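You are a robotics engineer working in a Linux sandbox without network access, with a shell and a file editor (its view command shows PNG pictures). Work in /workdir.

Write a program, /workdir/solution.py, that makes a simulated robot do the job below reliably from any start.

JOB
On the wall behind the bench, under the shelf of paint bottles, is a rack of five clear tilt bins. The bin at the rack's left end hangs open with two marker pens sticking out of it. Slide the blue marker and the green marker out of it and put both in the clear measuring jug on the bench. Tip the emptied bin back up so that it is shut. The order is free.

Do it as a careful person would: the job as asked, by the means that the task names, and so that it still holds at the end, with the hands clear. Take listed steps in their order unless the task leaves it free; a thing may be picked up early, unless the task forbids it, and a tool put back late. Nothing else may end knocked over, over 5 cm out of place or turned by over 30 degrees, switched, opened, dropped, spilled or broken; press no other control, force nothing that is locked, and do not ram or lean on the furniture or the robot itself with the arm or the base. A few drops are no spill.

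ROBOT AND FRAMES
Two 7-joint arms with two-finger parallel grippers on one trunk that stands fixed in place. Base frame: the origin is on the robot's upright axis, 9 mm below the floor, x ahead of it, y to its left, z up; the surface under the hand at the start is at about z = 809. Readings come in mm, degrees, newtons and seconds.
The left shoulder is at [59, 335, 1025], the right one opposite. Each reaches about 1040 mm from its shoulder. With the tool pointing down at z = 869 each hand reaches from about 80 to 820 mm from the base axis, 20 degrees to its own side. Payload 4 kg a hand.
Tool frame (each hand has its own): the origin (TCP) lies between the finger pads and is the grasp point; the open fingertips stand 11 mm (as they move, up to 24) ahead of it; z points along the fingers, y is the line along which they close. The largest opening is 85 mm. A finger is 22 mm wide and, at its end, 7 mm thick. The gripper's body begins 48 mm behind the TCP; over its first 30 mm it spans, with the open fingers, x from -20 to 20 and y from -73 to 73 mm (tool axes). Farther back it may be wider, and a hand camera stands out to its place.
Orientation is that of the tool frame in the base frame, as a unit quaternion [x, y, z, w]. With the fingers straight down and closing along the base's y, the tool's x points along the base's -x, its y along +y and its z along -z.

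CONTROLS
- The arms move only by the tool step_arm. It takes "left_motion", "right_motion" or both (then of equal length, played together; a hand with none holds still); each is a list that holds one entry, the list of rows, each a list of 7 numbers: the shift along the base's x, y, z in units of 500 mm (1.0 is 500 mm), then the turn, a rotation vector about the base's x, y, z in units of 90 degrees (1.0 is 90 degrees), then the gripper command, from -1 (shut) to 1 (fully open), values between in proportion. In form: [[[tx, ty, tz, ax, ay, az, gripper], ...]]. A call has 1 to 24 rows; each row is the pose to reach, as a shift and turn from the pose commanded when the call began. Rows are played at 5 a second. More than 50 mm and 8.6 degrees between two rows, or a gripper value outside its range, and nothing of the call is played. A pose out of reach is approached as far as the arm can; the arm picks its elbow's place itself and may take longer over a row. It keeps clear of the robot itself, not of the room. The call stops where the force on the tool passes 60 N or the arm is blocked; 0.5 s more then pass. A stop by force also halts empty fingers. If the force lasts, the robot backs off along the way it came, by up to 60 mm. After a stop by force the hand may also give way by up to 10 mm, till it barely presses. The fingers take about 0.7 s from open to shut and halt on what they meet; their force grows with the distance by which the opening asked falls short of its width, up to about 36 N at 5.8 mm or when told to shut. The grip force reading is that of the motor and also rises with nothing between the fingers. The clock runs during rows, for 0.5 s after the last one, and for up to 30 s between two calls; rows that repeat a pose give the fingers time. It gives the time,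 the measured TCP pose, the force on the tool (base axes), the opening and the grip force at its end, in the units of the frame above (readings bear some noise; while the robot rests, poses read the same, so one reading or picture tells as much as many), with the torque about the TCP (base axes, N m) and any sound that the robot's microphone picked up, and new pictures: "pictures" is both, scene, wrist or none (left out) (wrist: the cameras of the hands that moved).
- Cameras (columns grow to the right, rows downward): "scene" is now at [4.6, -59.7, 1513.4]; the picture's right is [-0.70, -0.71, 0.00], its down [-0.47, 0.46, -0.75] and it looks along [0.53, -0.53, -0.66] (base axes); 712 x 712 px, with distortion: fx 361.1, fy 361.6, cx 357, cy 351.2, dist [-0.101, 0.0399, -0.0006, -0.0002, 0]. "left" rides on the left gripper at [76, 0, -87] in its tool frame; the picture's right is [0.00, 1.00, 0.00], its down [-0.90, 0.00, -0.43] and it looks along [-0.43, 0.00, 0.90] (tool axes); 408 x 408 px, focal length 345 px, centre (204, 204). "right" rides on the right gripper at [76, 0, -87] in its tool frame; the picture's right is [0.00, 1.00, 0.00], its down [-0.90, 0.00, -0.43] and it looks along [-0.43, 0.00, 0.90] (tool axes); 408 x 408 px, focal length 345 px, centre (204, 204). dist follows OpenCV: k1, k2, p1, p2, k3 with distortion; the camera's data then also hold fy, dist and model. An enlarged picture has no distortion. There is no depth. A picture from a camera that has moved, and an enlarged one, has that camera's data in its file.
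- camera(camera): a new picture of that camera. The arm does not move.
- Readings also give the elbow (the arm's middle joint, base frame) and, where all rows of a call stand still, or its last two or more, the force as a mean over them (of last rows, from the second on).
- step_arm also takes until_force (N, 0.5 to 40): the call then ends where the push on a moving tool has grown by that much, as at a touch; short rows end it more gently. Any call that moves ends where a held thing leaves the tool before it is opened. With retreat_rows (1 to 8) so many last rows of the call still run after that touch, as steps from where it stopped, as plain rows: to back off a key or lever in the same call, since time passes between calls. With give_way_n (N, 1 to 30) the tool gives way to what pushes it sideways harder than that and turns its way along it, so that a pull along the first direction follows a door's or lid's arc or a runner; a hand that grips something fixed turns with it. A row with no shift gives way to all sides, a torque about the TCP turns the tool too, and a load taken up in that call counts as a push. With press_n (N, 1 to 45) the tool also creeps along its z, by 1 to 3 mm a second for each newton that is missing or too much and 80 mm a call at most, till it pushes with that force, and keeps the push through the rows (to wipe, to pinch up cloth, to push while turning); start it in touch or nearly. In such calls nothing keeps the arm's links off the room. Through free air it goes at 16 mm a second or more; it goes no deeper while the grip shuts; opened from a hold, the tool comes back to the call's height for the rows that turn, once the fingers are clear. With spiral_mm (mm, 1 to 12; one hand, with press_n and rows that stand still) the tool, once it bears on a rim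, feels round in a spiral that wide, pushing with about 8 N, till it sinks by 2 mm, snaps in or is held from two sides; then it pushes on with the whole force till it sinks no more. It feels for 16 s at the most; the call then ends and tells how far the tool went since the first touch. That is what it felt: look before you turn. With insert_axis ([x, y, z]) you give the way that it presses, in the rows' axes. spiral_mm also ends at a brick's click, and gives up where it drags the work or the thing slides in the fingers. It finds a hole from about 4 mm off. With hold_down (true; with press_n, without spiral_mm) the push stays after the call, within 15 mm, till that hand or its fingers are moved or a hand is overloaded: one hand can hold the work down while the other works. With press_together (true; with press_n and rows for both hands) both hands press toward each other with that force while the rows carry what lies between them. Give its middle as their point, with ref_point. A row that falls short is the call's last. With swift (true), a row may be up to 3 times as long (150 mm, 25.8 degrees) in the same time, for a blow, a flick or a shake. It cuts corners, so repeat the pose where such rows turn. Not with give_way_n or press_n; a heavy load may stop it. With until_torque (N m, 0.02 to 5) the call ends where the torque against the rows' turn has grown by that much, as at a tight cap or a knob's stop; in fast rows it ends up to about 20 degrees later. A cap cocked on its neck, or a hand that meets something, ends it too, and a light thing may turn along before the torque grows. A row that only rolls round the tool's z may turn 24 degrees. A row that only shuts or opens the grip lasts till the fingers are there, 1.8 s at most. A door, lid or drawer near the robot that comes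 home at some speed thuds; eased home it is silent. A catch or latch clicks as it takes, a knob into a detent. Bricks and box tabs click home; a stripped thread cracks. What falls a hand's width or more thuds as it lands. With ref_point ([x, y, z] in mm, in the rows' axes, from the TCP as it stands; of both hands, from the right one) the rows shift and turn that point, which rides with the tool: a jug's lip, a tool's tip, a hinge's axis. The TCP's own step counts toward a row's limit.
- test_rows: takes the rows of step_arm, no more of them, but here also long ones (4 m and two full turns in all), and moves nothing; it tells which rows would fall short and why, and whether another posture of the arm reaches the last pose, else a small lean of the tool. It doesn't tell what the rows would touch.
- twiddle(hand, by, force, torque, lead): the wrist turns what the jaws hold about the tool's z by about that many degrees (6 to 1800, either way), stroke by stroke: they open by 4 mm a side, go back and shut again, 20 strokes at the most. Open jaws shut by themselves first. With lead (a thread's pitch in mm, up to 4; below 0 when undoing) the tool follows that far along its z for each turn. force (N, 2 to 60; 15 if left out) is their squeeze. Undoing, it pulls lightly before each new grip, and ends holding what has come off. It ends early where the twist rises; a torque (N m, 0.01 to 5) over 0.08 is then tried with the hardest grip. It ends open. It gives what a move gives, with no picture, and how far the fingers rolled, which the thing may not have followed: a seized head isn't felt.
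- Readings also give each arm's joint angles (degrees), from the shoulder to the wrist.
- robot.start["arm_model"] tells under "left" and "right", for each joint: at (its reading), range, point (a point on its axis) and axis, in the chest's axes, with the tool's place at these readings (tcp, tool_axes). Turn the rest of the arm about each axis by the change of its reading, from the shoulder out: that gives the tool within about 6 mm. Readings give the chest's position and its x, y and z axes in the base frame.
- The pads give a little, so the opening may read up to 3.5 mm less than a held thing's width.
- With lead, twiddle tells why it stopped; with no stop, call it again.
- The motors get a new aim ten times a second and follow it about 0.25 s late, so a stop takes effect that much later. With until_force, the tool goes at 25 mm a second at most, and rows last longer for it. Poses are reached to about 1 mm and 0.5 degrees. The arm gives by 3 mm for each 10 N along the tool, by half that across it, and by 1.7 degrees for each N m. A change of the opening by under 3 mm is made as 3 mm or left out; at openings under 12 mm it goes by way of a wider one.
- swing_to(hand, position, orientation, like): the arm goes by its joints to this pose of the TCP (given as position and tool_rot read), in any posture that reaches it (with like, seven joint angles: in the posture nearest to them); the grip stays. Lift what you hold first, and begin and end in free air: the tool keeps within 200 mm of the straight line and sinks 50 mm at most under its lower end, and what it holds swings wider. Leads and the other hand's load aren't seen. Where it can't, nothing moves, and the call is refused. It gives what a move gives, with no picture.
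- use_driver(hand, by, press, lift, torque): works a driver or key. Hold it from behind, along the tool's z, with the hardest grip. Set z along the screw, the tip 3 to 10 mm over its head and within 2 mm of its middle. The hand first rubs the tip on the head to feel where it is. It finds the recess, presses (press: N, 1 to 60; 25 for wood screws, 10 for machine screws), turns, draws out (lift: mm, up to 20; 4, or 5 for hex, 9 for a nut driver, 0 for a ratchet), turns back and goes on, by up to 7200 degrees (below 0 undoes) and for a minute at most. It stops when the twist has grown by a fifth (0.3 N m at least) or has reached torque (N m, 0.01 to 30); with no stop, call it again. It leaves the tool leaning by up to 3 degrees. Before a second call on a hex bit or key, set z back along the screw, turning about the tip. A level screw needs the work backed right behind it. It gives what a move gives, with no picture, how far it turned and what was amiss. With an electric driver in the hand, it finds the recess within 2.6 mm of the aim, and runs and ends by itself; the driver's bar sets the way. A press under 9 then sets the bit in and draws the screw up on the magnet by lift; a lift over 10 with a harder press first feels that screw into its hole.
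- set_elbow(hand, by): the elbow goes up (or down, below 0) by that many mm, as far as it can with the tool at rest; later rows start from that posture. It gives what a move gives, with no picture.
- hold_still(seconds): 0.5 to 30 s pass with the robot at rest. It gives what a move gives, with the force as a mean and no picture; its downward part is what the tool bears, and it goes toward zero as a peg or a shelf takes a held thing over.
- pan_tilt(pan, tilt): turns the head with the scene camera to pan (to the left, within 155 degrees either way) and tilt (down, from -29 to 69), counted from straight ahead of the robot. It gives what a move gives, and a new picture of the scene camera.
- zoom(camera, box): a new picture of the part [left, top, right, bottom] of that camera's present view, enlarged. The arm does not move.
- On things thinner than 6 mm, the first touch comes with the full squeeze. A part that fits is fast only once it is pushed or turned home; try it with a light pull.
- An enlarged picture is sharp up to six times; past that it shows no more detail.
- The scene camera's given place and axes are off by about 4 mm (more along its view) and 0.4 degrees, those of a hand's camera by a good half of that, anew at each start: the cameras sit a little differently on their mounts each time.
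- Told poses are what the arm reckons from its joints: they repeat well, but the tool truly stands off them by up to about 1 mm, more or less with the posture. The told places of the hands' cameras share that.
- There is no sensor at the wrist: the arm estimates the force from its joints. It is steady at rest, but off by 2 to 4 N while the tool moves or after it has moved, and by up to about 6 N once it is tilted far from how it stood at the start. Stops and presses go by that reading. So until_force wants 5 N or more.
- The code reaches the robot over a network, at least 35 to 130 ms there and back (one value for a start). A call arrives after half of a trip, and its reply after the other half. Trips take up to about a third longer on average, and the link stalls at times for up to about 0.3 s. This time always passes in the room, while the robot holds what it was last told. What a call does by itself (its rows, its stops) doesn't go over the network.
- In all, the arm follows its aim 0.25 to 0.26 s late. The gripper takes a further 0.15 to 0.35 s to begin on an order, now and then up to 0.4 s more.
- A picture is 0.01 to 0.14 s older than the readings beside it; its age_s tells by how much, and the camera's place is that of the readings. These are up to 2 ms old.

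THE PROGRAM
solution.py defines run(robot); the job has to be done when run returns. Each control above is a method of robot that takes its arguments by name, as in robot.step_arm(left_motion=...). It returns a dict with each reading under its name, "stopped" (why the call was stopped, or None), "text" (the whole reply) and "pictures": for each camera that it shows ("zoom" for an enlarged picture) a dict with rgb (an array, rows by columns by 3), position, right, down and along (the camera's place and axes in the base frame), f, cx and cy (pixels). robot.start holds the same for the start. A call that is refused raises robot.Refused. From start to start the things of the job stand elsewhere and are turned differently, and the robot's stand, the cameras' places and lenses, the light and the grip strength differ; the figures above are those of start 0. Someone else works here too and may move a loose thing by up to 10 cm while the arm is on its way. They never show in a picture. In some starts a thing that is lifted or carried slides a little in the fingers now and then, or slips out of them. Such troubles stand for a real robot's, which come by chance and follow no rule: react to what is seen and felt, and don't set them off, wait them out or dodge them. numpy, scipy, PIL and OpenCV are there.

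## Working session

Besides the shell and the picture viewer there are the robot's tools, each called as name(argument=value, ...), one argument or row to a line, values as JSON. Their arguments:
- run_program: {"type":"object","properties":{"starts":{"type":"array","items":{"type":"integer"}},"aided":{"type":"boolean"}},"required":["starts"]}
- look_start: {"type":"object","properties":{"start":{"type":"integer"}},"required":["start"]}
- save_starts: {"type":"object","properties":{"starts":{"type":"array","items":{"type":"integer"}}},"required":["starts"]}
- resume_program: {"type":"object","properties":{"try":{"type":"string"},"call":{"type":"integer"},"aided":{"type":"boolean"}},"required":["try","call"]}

Start 0 reads:
time_s: 0.0
left_position: [485.4, 227.0, 1129.7]
left_tool_rot: [0.0, 1.0, 0.0, 0.001]
left_ft_force: [0.0, 0.0, 0.0]
left_torque: [0.0, 0.0, 0.0]
left_finger_gap: 85.1
left_grasp_force: 0.0
left_joint angles: [-10.8, 20.9, -38.1, 69.8, 12.7, 93.3, 155.3]
left_elbow: [203.1, 364.2, 1419.0]
right_position: [374.1, -335.2, 1129.2]
right_tool_rot: [0.0, 1.0, 0.0, 0.001]
right_ft_force: [0.0, 0.0, 0.0]
right_torque: [0.0, 0.0, 0.0]
right_finger_gap: 85.1
right_grasp_force: 0.1
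right_joint angles: [-107.6, -17.4, -80.7, 89.8, -17.2, 92.9, -153.5]
right_elbow: [90.0, -201.1, 1425.1]
chest position: [0.1, 0.1, 1024.7]
chest axes: [[1.0, 0.0, 0.0], [0.0, 1.0, 0.0], [0.0, 0.0, 1.0]]
head pan, tilt: [-44.6, 41.3]
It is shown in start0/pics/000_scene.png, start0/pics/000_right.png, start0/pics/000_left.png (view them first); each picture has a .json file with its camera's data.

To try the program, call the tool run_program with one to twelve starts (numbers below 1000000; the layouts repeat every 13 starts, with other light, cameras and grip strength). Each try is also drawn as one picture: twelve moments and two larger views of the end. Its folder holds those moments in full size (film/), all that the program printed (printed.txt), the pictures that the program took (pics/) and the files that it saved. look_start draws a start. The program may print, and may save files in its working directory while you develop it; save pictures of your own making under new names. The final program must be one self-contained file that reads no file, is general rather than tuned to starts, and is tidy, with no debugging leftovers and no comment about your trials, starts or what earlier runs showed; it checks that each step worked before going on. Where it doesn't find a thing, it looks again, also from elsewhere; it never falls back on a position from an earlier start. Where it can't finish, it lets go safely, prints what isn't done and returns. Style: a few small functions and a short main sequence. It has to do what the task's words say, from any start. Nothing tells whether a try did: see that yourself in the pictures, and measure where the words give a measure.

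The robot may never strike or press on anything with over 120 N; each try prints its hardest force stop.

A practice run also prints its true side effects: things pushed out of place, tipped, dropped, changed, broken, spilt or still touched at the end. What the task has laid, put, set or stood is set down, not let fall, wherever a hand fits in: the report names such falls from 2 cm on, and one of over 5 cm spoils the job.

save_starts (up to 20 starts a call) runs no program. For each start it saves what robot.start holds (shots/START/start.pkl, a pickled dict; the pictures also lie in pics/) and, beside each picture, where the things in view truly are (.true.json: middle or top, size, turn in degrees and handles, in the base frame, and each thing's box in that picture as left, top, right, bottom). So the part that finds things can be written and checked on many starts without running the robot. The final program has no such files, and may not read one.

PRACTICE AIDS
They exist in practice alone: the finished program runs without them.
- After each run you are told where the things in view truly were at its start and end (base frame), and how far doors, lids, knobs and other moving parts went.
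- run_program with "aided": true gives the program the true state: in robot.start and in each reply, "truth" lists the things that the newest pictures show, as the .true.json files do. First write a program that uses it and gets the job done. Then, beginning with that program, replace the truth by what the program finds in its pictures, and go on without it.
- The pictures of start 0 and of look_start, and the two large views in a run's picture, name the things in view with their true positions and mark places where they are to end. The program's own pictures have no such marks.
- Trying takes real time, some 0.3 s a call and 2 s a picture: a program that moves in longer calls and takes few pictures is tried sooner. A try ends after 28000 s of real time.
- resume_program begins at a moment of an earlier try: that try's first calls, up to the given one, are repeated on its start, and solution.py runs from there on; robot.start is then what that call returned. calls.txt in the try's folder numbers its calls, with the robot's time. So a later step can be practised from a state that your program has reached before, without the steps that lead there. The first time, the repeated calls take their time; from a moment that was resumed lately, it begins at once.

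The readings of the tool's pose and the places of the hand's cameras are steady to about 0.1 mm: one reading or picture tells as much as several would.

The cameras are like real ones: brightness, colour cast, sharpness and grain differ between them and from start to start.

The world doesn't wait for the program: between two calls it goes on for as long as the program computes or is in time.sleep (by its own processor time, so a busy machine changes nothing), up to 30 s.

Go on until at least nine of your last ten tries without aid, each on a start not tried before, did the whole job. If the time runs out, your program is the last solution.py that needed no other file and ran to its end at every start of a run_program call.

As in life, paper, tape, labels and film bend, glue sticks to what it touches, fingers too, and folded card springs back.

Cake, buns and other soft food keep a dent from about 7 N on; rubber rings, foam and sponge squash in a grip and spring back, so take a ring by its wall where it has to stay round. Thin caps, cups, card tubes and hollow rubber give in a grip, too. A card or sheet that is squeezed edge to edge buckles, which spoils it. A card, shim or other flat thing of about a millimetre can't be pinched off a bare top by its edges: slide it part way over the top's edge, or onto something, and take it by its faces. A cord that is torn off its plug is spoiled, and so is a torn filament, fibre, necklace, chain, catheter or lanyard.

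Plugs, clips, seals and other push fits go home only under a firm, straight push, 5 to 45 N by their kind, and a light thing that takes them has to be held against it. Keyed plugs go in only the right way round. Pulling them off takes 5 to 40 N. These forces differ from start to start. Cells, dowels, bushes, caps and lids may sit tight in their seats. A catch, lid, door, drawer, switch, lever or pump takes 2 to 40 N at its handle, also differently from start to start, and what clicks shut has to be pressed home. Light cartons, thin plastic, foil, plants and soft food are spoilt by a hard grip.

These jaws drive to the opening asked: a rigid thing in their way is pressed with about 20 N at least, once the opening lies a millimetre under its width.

```bash
cd /workdir; ls -laR . | head -50; cat start0/pics/*.json
```

```text
.:
total 16
drwxr-xr-x  4 agent agent 4096 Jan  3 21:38 .
drwxr-xr-x 22 root  root  4096 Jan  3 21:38 ..
drwxr-xr-x  2 agent agent 4096 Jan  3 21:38 pics
drwxr-xr-x  3 agent agent 4096 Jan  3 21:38 start0

./pics:
total 8
drwxr-xr-x 2 agent agent 4096 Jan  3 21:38 .
drwxr-xr-x 4 agent agent 4096 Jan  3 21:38 ..

./start0:
total 12
drwxr-xr-x 3 agent agent 4096 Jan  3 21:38 .
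drwxr-xr-x 4 agent agent 4096 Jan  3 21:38 ..
drwxr-xr-x 2 agent agent 4096 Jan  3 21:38 pics

./start0/pics:
total 1152
drwxr-xr-x 2 agent agent   4096 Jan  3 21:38 .
drwxr-xr-x 3 agent agent   4096 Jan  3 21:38 ..
-rw-r--r-- 1 agent agent    195 Jan  1  1970 000_left.json
-rw-r--r-- 1 agent agent 239180 Jan  1  1970 000_left.png
-rw-r--r-- 1 agent agent    190 Jan  1  1970 000_right.json
-rw-r--r-- 1 agent agent 250502 Jan  1  1970 000_right.png
-rw-r--r-- 1 agent agent    272 Jan  1  1970 000_scene.json
-rw-r--r-- 1 agent agent 661081 Jan  1  1970 000_scene.png
{"position": [409.6, 227.0, 1216.5], "right": [-0.0003, 1.0, -0.0003], "down": [0.9026, 0.0003, 0.4306], "along": [0.4306, -0.0002, -0.9026], "f": 345.1, "cx": 204.0, "cy": 204.0, "age_s": 0.027}{"position": [297.9, -334.4, 1216.2], "right": [-0.0004, 1.0, 0.0006], "down": [0.9029, 0.0, 0.4298], "along": [0.4298, 0.0006, -0.9029], "f": 345.1, "cx": 204.0, "cy": 204.0, "age_s": 0.03}{"position": [4.6, -59.7, 1513.4], "right": [-0.7023, -0.7118, 0.0], "down": [-0.4698, 0.4635, -0.7513], "along": [0.5348, -0.5276, -0.66], "f": 361.1, "cx": 357.0, "cy": 351.2, "fy": 361.6, "dist": [-0.101, 0.0399, -0.0006, -0.0002, 0], "model": "radial", "age_s": 0.025}
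```

View /workdir/start0/pics/000_scene.png

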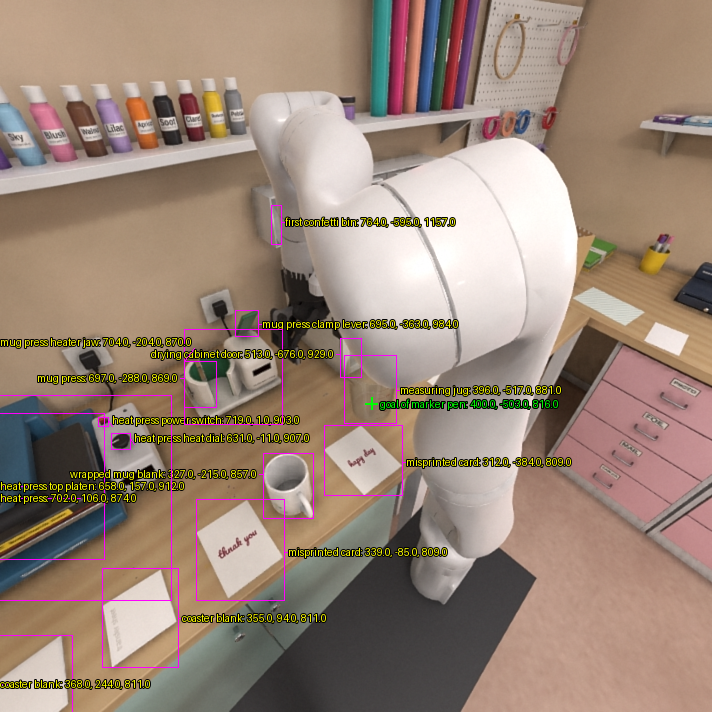

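View /workdir/start0/pics/000_right.png

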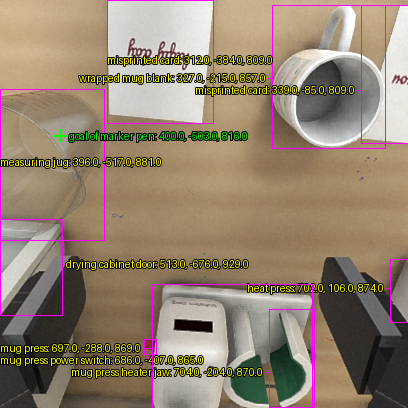

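View /workdir/start0/pics/000_left.png

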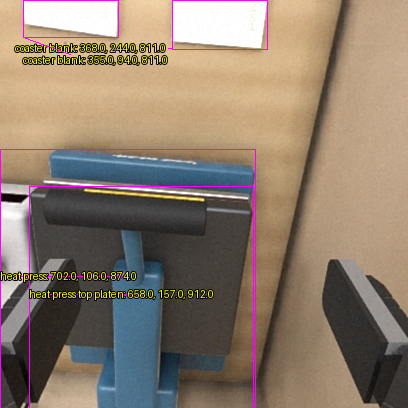

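save_starts(
  starts=[0,1,2,3,4,5,6,7,8,9,10,11,12],
)

```text
shots/0: start.pkl, pics/000_scene.true.json, pics/000_right.true.json, pics/000_left.true.json
shots/1: start.pkl, pics/000_scene.true.json, pics/000_right.true.json, pics/000_left.true.json
shots/2: start.pkl, pics/000_scene.true.json, pics/000_right.true.json, pics/000_left.true.json
shots/3: start.pkl, pics/000_scene.true.json, pics/000_right.true.json, pics/000_left.true.json
shots/4: start.pkl, pics/000_scene.true.json, pics/000_right.true.json, pics/000_left.true.json
shots/5: start.pkl, pics/000_scene.true.json, pics/000_right.true.json, pics/000_left.true.json
shots/6: start.pkl, pics/000_scene.true.json, pics/000_right.true.json, pics/000_left.true.json
shots/7: start.pkl, pics/000_scene.true.json, pics/000_right.true.json, pics/000_left.true.json
shots/8: start.pkl, pics/000_scene.true.json, pics/000_right.true.json, pics/000_left.true.json
shots/9: start.pkl, pics/000_scene.true.json, pics/000_right.true.json, pics/000_left.true.json
shots/10: start.pkl, pics/000_scene.true.json, pics/000_right.true.json, pics/000_left.true.json
shots/11: start.pkl, pics/000_scene.true.json, pics/000_right.true.json, pics/000_left.true.json
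shots/12: start.pkl, pics/000_scene.true.json, pics/000_right.true.json, pics/000_left.true.json
```

look_start(
  start=1,
)

```text
time_s: 0.0
left_position: [373.8, 335.9, 1129.2]
left_tool_rot: [-0.001, 1.0, -0.001, 0.0]
left_ft_force: [0.0, 0.0, 0.0]
left_torque: [0.0, 0.0, 0.0]
left_finger_gap: 85.1
left_grasp_force: 0.1
left_joint angles: [109.3, -33.6, 66.4, 92.8, 31.0, 100.4, 139.1]
left_elbow: [144.0, 542.1, 1377.9]
right_position: [163.5, -658.9, 1129.3]
right_tool_rot: [0.0, 1.0, 0.0, 0.0]
right_ft_force: [0.0, 0.0, 0.0]
right_torque: [0.0, 0.0, 0.0]
right_finger_gap: 85.1
right_grasp_force: 0.1
right_joint angles: [-68.9, 4.1, 4.2, 87.0, -0.3, 89.0, -106.9]
right_elbow: [66.1, -360.0, 1444.1]
chest position: [0.0, 0.1, 1024.7]
chest axes: [[1.0, 0.0, 0.0], [0.0, 1.0, 0.0], [0.0, 0.0, 1.0]]
head pan, tilt: [-33.9, 39.6]
pictures: runs/002_start1/pics/000_scene.png, runs/002_start1/pics/000_right.png, runs/002_start1/pics/000_left.png
```

View /workdir/runs/002_start1/pics/000_scene.png

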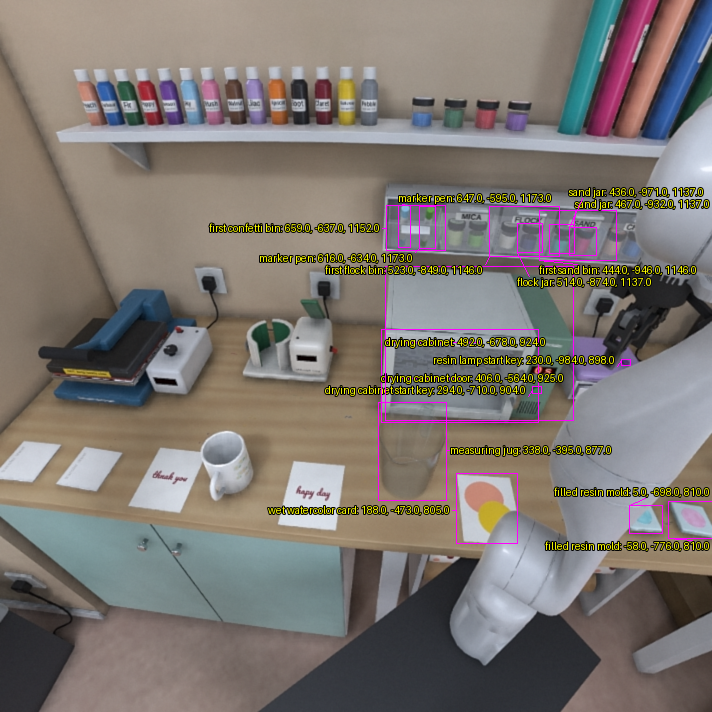

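```bash
cd /workdir; ls shots/0 shots/0/pics; cat shots/1/pics/000_scene.true.json; python3 -c "
import pickle
d=pickle.load(open('shots/0/start.pkl','rb'))
for k,v in d.items():
    if k!='pictures': print(k, v)
print({k:{a:(b if a!='rgb' else b.shape) for a,b in v.items()} for k,v in d['pictures'].items()})
"; nproc; free -g; python3 -c "import cv2,scipy,numpy;print(cv2.__version__,scipy.__version__,numpy.__version__)"; pip list 2>/dev/null
```

```text
shots/0:
pics
start.pkl

shots/0/pics:
000_left.json
000_left.png
000_left.true.json
000_right.json
000_right.png
000_right.true.json
000_scene.json
000_scene.png
000_scene.true.json
{"time_s": 0.0, "things": [{"name": "marker pen", "centre": [647.0, -595.0, 1173.0], "size": [15.0, 18.0, 150.0], "yaw": -39.0, "tilt": 38, "foot_top_z": [1109.0, 1237.0], "box": [398, 205, 410, 247]}, {"name": "measuring jug", "centre": [338.0, -395.0, 877.0], "size": [173.0, 120.0, 145.0], "yaw": -63.0, "tilt": 0, "foot_top_z": [804.0, 949.0], "handles": [[375.0, -467.0, 884.0]], "box": [378, 402, 446, 500]}, {"name": "marker pen", "centre": [616.0, -634.0, 1173.0], "size": [15.0, 18.0, 150.0], "yaw": -39.0, "tilt": 38, "foot_top_z": [1109.0, 1237.0], "box": [419, 206, 435, 248]}, {"name": "first confetti bin", "centre": [659.0, -637.0, 1152.0], "handles": [[606.0, -594.0, 1179.0]], "moves": "turns", "axis": [-0.63, -0.78, 0.0], "pivot": [663.0, -640.0, 1108.0], "now": 38.0, "shut_open": [0.0, 38.0], "box": [386, 205, 445, 250]}, {"name": "drying cabinet start key", "centre": [294.0, -710.0, 904.0], "handles": [[291.0, -708.0, 904.0]], "moves": "slides", "axis": [0.78, -0.63, 0.0], "now": -0.0, "shut_open": [0.0, 4.0], "box": [532, 386, 541, 393]}, {"name": "drying cabinet door", "centre": [406.0, -564.0, 925.0], "handles": [[296.0, -647.0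, 924.0]], "moves": "turns", "axis": [0.0, 0.0, -1.0], "pivot": [501.0, -444.0, 904.0], "now": 0.0, "shut_open": [0.0, 115.0], "box": [381, 329, 538, 422]}, {"name": "filled resin mold", "centre": [5.0, -698.0, 810.0], "size": [60.0, 60.0, 12.0], "yaw": -40.0, "tilt": 0, "foot_top_z": [804.0, 816.0], "box": [629, 505, 662, 533]}, {"name": "drying cabinet", "centre": [492.0, -678.0, 924.0], "size": [375.0, 260.0, 240.0], "yaw": -129.0, "tilt": 0, "foot_top_z": [804.0, 1044.0], "box": [385, 266, 573, 420]}, {"name": "wet watercolor card", "centre": [188.0, -473.0, 805.0], "size": [108.0, 140.0, 1.0], "yaw": -129.0, "tilt": 0, "foot_top_z": [804.0, 806.0], "box": [456, 473, 517, 543]}, {"name": "first sand bin", "centre": [444.0, -946.0, 1146.0], "handles": [[415.0, -922.0, 1209.0]], "moves": "turns", "axis": [-0.63, -0.78, 0.0], "pivot": [426.0, -931.0, 1108.0], "now": -0.0, "shut_open": [0.0, 38.0], "box": [539, 210, 616, 260]}, {"name": "resin lamp start key", "centre": [230.0, -984.0, 898.0], "handles": [[230.0, -984.0, 901.0]], "moves": "slides", "axis": [0.0, 0.0, -1.0], "now": -0.0, "shut_open": [0.0, 4.0], "box": [621, 359, 630, 365]}, {"name": "filled resin mold", "centre": [-58.0, -776.0, 810.0], "size": [60.0, 60.0, 12.0], "yaw": -45.0, "tilt": 0, "foot_top_z": [804.0, 816.0], "box": [668, 501, 717, 538]}, {"name": "first flock bin", "centre": [523.0, -849.0, 1146.0], "handles": [[494.0, -825.0, 1209.0]], "moves": "turns", "axis": [-0.63, -0.78, 0.0], "pivot": [505.0, -834.0, 1108.0], "now": -0.0, "shut_open": [0.0, 38.0], "box": [489, 206, 559, 256]}, {"name": "sand jar", "centre": [467.0, -932.0, 1137.0], "size": [42.0, 40.0, 55.0], "yaw": -131.0, "tilt": 0, "foot_top_z": [1109.0, 1164.0], "box": [549, 224, 574, 253]}, {"name": "flock jar", "centre": [514.0, -874.0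, 1137.0], "size": [42.0, 40.0, 55.0], "yaw": -150.0, "tilt": 0, "foot_top_z": [1109.0, 1164.0], "box": [517, 223, 542, 252]}, {"name": "sand jar", "centre": [436.0, -971.0, 1137.0], "size": [42.0, 40.0, 55.0], "yaw": -109.0, "tilt": 0, "foot_top_z": [1109.0, 1164.0], "box": [569, 227, 596, 255]}]}stopped None
text time_s: 0.0
left_position: [485.4, 227.0, 1129.7]
left_tool_rot: [0.0, 1.0, 0.0, 0.001]
left_ft_force: [0.0, 0.0, 0.0]
left_torque: [0.0, 0.0, 0.0]
left_finger_gap: 85.1
left_grasp_force: 0.0
left_joint angles: [-10.8, 20.9, -38.1, 69.8, 12.7, 93.3, 155.3]
left_elbow: [203.1, 364.2, 1419.0]
right_position: [374.1, -335.2, 1129.2]
right_tool_rot: [0.0, 1.0, 0.0, 0.001]
right_ft_force: [0.0, 0.0, 0.0]
right_torque: [0.0, 0.0, 0.0]
right_finger_gap: 85.1
right_grasp_force: 0.1
right_joint angles: [-107.6, -17.4, -80.7, 89.8, -17.2, 92.9, -153.5]
right_elbow: [90.0, -201.1, 1425.1]
chest position: [0.1, 0.1, 1024.7]
chest axes: [[1.0, 0.0, 0.0], [0.0, 1.0, 0.0], [0.0, 0.0, 1.0]]
head pan, tilt: [-44.6, 41.3]
time_s 0.0
left_position [485.4, 227.0, 1129.7]
left_tool_rot [0.0, 1.0, 0.0, 0.001]
left_ft_force [0.0, 0.0, 0.0]
left_torque [0.0, 0.0, 0.0]
left_finger_gap 85.1
left_grasp_force 0.0
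left_joint angles [-10.8, 20.9, -38.1, 69.8, 12.7, 93.3, 155.3]
left_elbow [203.1, 364.2, 1419.0]
right_position [374.1, -335.2, 1129.2]
right_tool_rot [0.0, 1.0, 0.0, 0.001]
right_ft_force [0.0, 0.0, 0.0]
right_torque [0.0, 0.0, 0.0]
right_finger_gap 85.1
right_grasp_force 0.1
right_joint angles [-107.6, -17.4, -80.7, 89.8, -17.2, 92.9, -153.5]
right_elbow [90.0, -201.1, 1425.1]
chest position [0.1, 0.1, 1024.7]
chest axes [[1.0, 0.0, 0.0], [0.0, 1.0, 0.0], [0.0, 0.0, 1.0]]
head pan, tilt [-44.6, 41.3]
arm_model {'left': {'at': [-10.79, 20.91, -38.08, 69.8, 12.74, 93.29, 155.31], 'range': [[-175.0, 175.0], [-126.0, 126.0], [-175.0, 175.0], [2.0, 145.0], [-175.0, 175.0], [-117.0, 117.0], [-175.0, 175.0]], 'point': [[60.0, 330.0, -128.4], [59.0, 335.3, 0.0], [131.5, 355.6, 196.5], [202.6, 364.0, 394.5], [389.1, 271.6, 408.2], [485.1, 227.4, 414.4], [485.2, 227.1, 247.0]], 'axis': [[0.0, 0.0, -1.0], [-0.1872, 0.9823, 0.0], [0.3505, 0.0668, 0.9342], [0.4187, 0.8811, -0.2201], [0.9073, -0.4164, 0.059], [0.4171, 0.9088, 0.0], [0.0014, -0.0007, -1.0]], 'slides': [False, False, False, False, False, False, False], 'tcp': [485.5, 227.0, 104.9], 'tool_axes': [[-1.0, -0.0006, -0.0014], [-0.0006, 1.0, -0.0007], [0.0014, -0.0007, -1.0]]}, 'right': {'at': [-107.61, -17.36, -80.72, 89.84, -17.2, 92.87, -153.54], 'range': [[-175.0, 175.0], [-126.0, 126.0], [-175.0, 175.0], [2.0, 145.0], [-175.0, 175.0], [-117.0, 117.0], [-175.0, 175.0]], 'point': [[60.0, -330.0, -128.4], [54.9, -328.4, 0.0], [67.8, -266.6, 200.8], [89.6, -201.4, 399.7], [278.8, -288.6, 408.4], [373.6, -335.6, 413.8], [373.8, -335.3, 246.3]], 'axis': [[0.0, 0.0, 1.0], [0.9531, -0.3026, 0.0], [-0.0903, -0.2843, -0.9545], [0.4387, 0.8491, -0.2944], [-0.8943, 0.4445, -0.0507], [0.445, 0.8955, 0.001], [-0.0009, -0.0006, 1.0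]], 'slides': [False, False, False, False, False, False, False], 'tcp': [374.0, -335.2, 104.3], 'tool_axes': [[-1.0, -0.0007, -0.0009], [-0.0007, 1.0, 0.0006], [0.0009, 0.0006, -1.0]]}}
{'scene': {'position': array([   4.6,  -59.7, 1513.4]), 'right': array([-0.7023, -0.7118,  0.    ]), 'down': array([-0.4698,  0.4635, -0.7513]), 'along': array([ 0.5348, -0.5276, -0.66  ]), 'f': 361.1, 'cx': 357.0, 'cy': 351.2, 'fy': 361.6, 'dist': array([-0.101 ,  0.0399, -0.0006, -0.0002,  0.    ]), 'model': 'radial', 'age_s': 0.025, 'rgb': (712, 712, 3)}, 'right': {'position': array([ 297.9, -334.4, 1216.2]), 'right': array([-4.e-04,  1.e+00,  6.e-04]), 'down': array([0.9029, 0.    , 0.4298]), 'along': array([ 4.298e-01,  6.000e-04, -9.029e-01]), 'f': 345.1, 'cx': 204.0, 'cy': 204.0, 'age_s': 0.03, 'rgb': (408, 408, 3)}, 'left': {'position': array([ 409.6,  227. , 1216.5]), 'right': array([-3.e-04,  1.e+00, -3.e-04]), 'down': array([9.026e-01, 3.000e-04, 4.306e-01]), 'along': array([ 4.306e-01, -2.000e-04, -9.026e-01]), 'f': 345.1, 'cx': 204.0, 'cy': 204.0, 'age_s': 0.027, 'rgb': (408, 408, 3)}}
2
               total        used        free      shared  buff/cache   available
Mem:               3           0           3           0           0           3
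Swap:              0           0           0
4.12.0 1.16.1 2.3.5
```

```bash
cd /workdir; mkdir -p tmp; cat > mont.py <<'E'
import sys, cv2, numpy as np
def mont(ims, cols, out, size=None, labels=None):
    ims=[cv2.imread(i) if isinstance(i,str) else i for i in ims]
    if size: ims=[cv2.resize(i,(size,int(size*i.shape[0]/i.shape[1])),interpolation=cv2.INTER_AREA if size<i.shape[1] else cv2.INTER_CUBIC) for i in ims]
    h=max(i.shape[0] for i in ims); w=max(i.shape[1] for i in ims)
    rows=(len(ims)+cols-1)//cols
    M=np.zeros((rows*h,cols*w,3),np.uint8)
    for k,i in enumerate(ims):
        r,c=divmod(k,cols); M[r*h:r*h+i.shape[0],c*w:c*w+i.shape[1]]=i
        if labels: cv2.putText(M,str(labels[k]),(c*w+4,r*h+16),0,0.55,(0,255,255),2)
    cv2.imwrite(out,M)
if __name__=='__main__':
    mont(sys.argv[4:],int(sys.argv[2]),sys.argv[1],int(sys.argv[3]) or None)
E
python3 mont.py tmp/a.png 3 600 shots/{0,2,3,4,5,6}/pics/000_scene.png; python3 mont.py tmp/b.png 3 600 shots/{7,8,9,10,11,12}/pics/000_scene.png
python3 -c "
import pickle,json
for s in range(13):
    d=pickle.load(open(f'shots/{s}/start.pkl','rb'))
    print(s,'L',d['left_position'],d['left_tool_rot'],'R',d['right_position'],d['right_tool_rot'],d['head pan, tilt'],d['chest position'])
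    print('   ',d['left_joint angles'],d['right_joint angles'])
    seen=set()
    for c in ['scene','right','left']:
        for t in json.load(open(f'shots/{s}/pics/000_{c}.true.json'))['things']:
            if any(k in t['name'] for k in ['marker','jug','confetti bin']) or t['name']=='drying cabinet':
                t.pop('box')
                if str(t) not in seen: print('    ',t)
                seen.add(str(t))
"
```

```text
0 L [485.4, 227.0, 1129.7] [0.0, 1.0, 0.0, 0.001] R [374.1, -335.2, 1129.2] [0.0, 1.0, 0.0, 0.001] [-44.6, 41.3] [0.1, 0.1, 1024.7]
    [-10.8, 20.9, -38.1, 69.8, 12.7, 93.3, 155.3] [-107.6, -17.4, -80.7, 89.8, -17.2, 92.9, -153.5]
     {'name': 'measuring jug', 'centre': [396.0, -517.0, 881.0], 'size': [173.0, 120.0, 145.0], 'yaw': -103.0, 'tilt': 0, 'foot_top_z': [809.0, 954.0], 'handles': [[378.0, -596.0, 888.0]]}
     {'name': 'first confetti bin', 'centre': [764.0, -595.0, 1157.0], 'handles': [[695.0, -589.0, 1183.0]], 'moves': 'turns', 'axis': [-0.09, -1.0, 0.0], 'pivot': [769.0, -595.0, 1113.0], 'now': 38.0, 'shut_open': [0.0, 38.0]}Traceback (most recent call last):
  File "<string>", line 11, in <module>
    t.pop('box')
    ~~~~~^^^^^^^
KeyError: 'box'
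```

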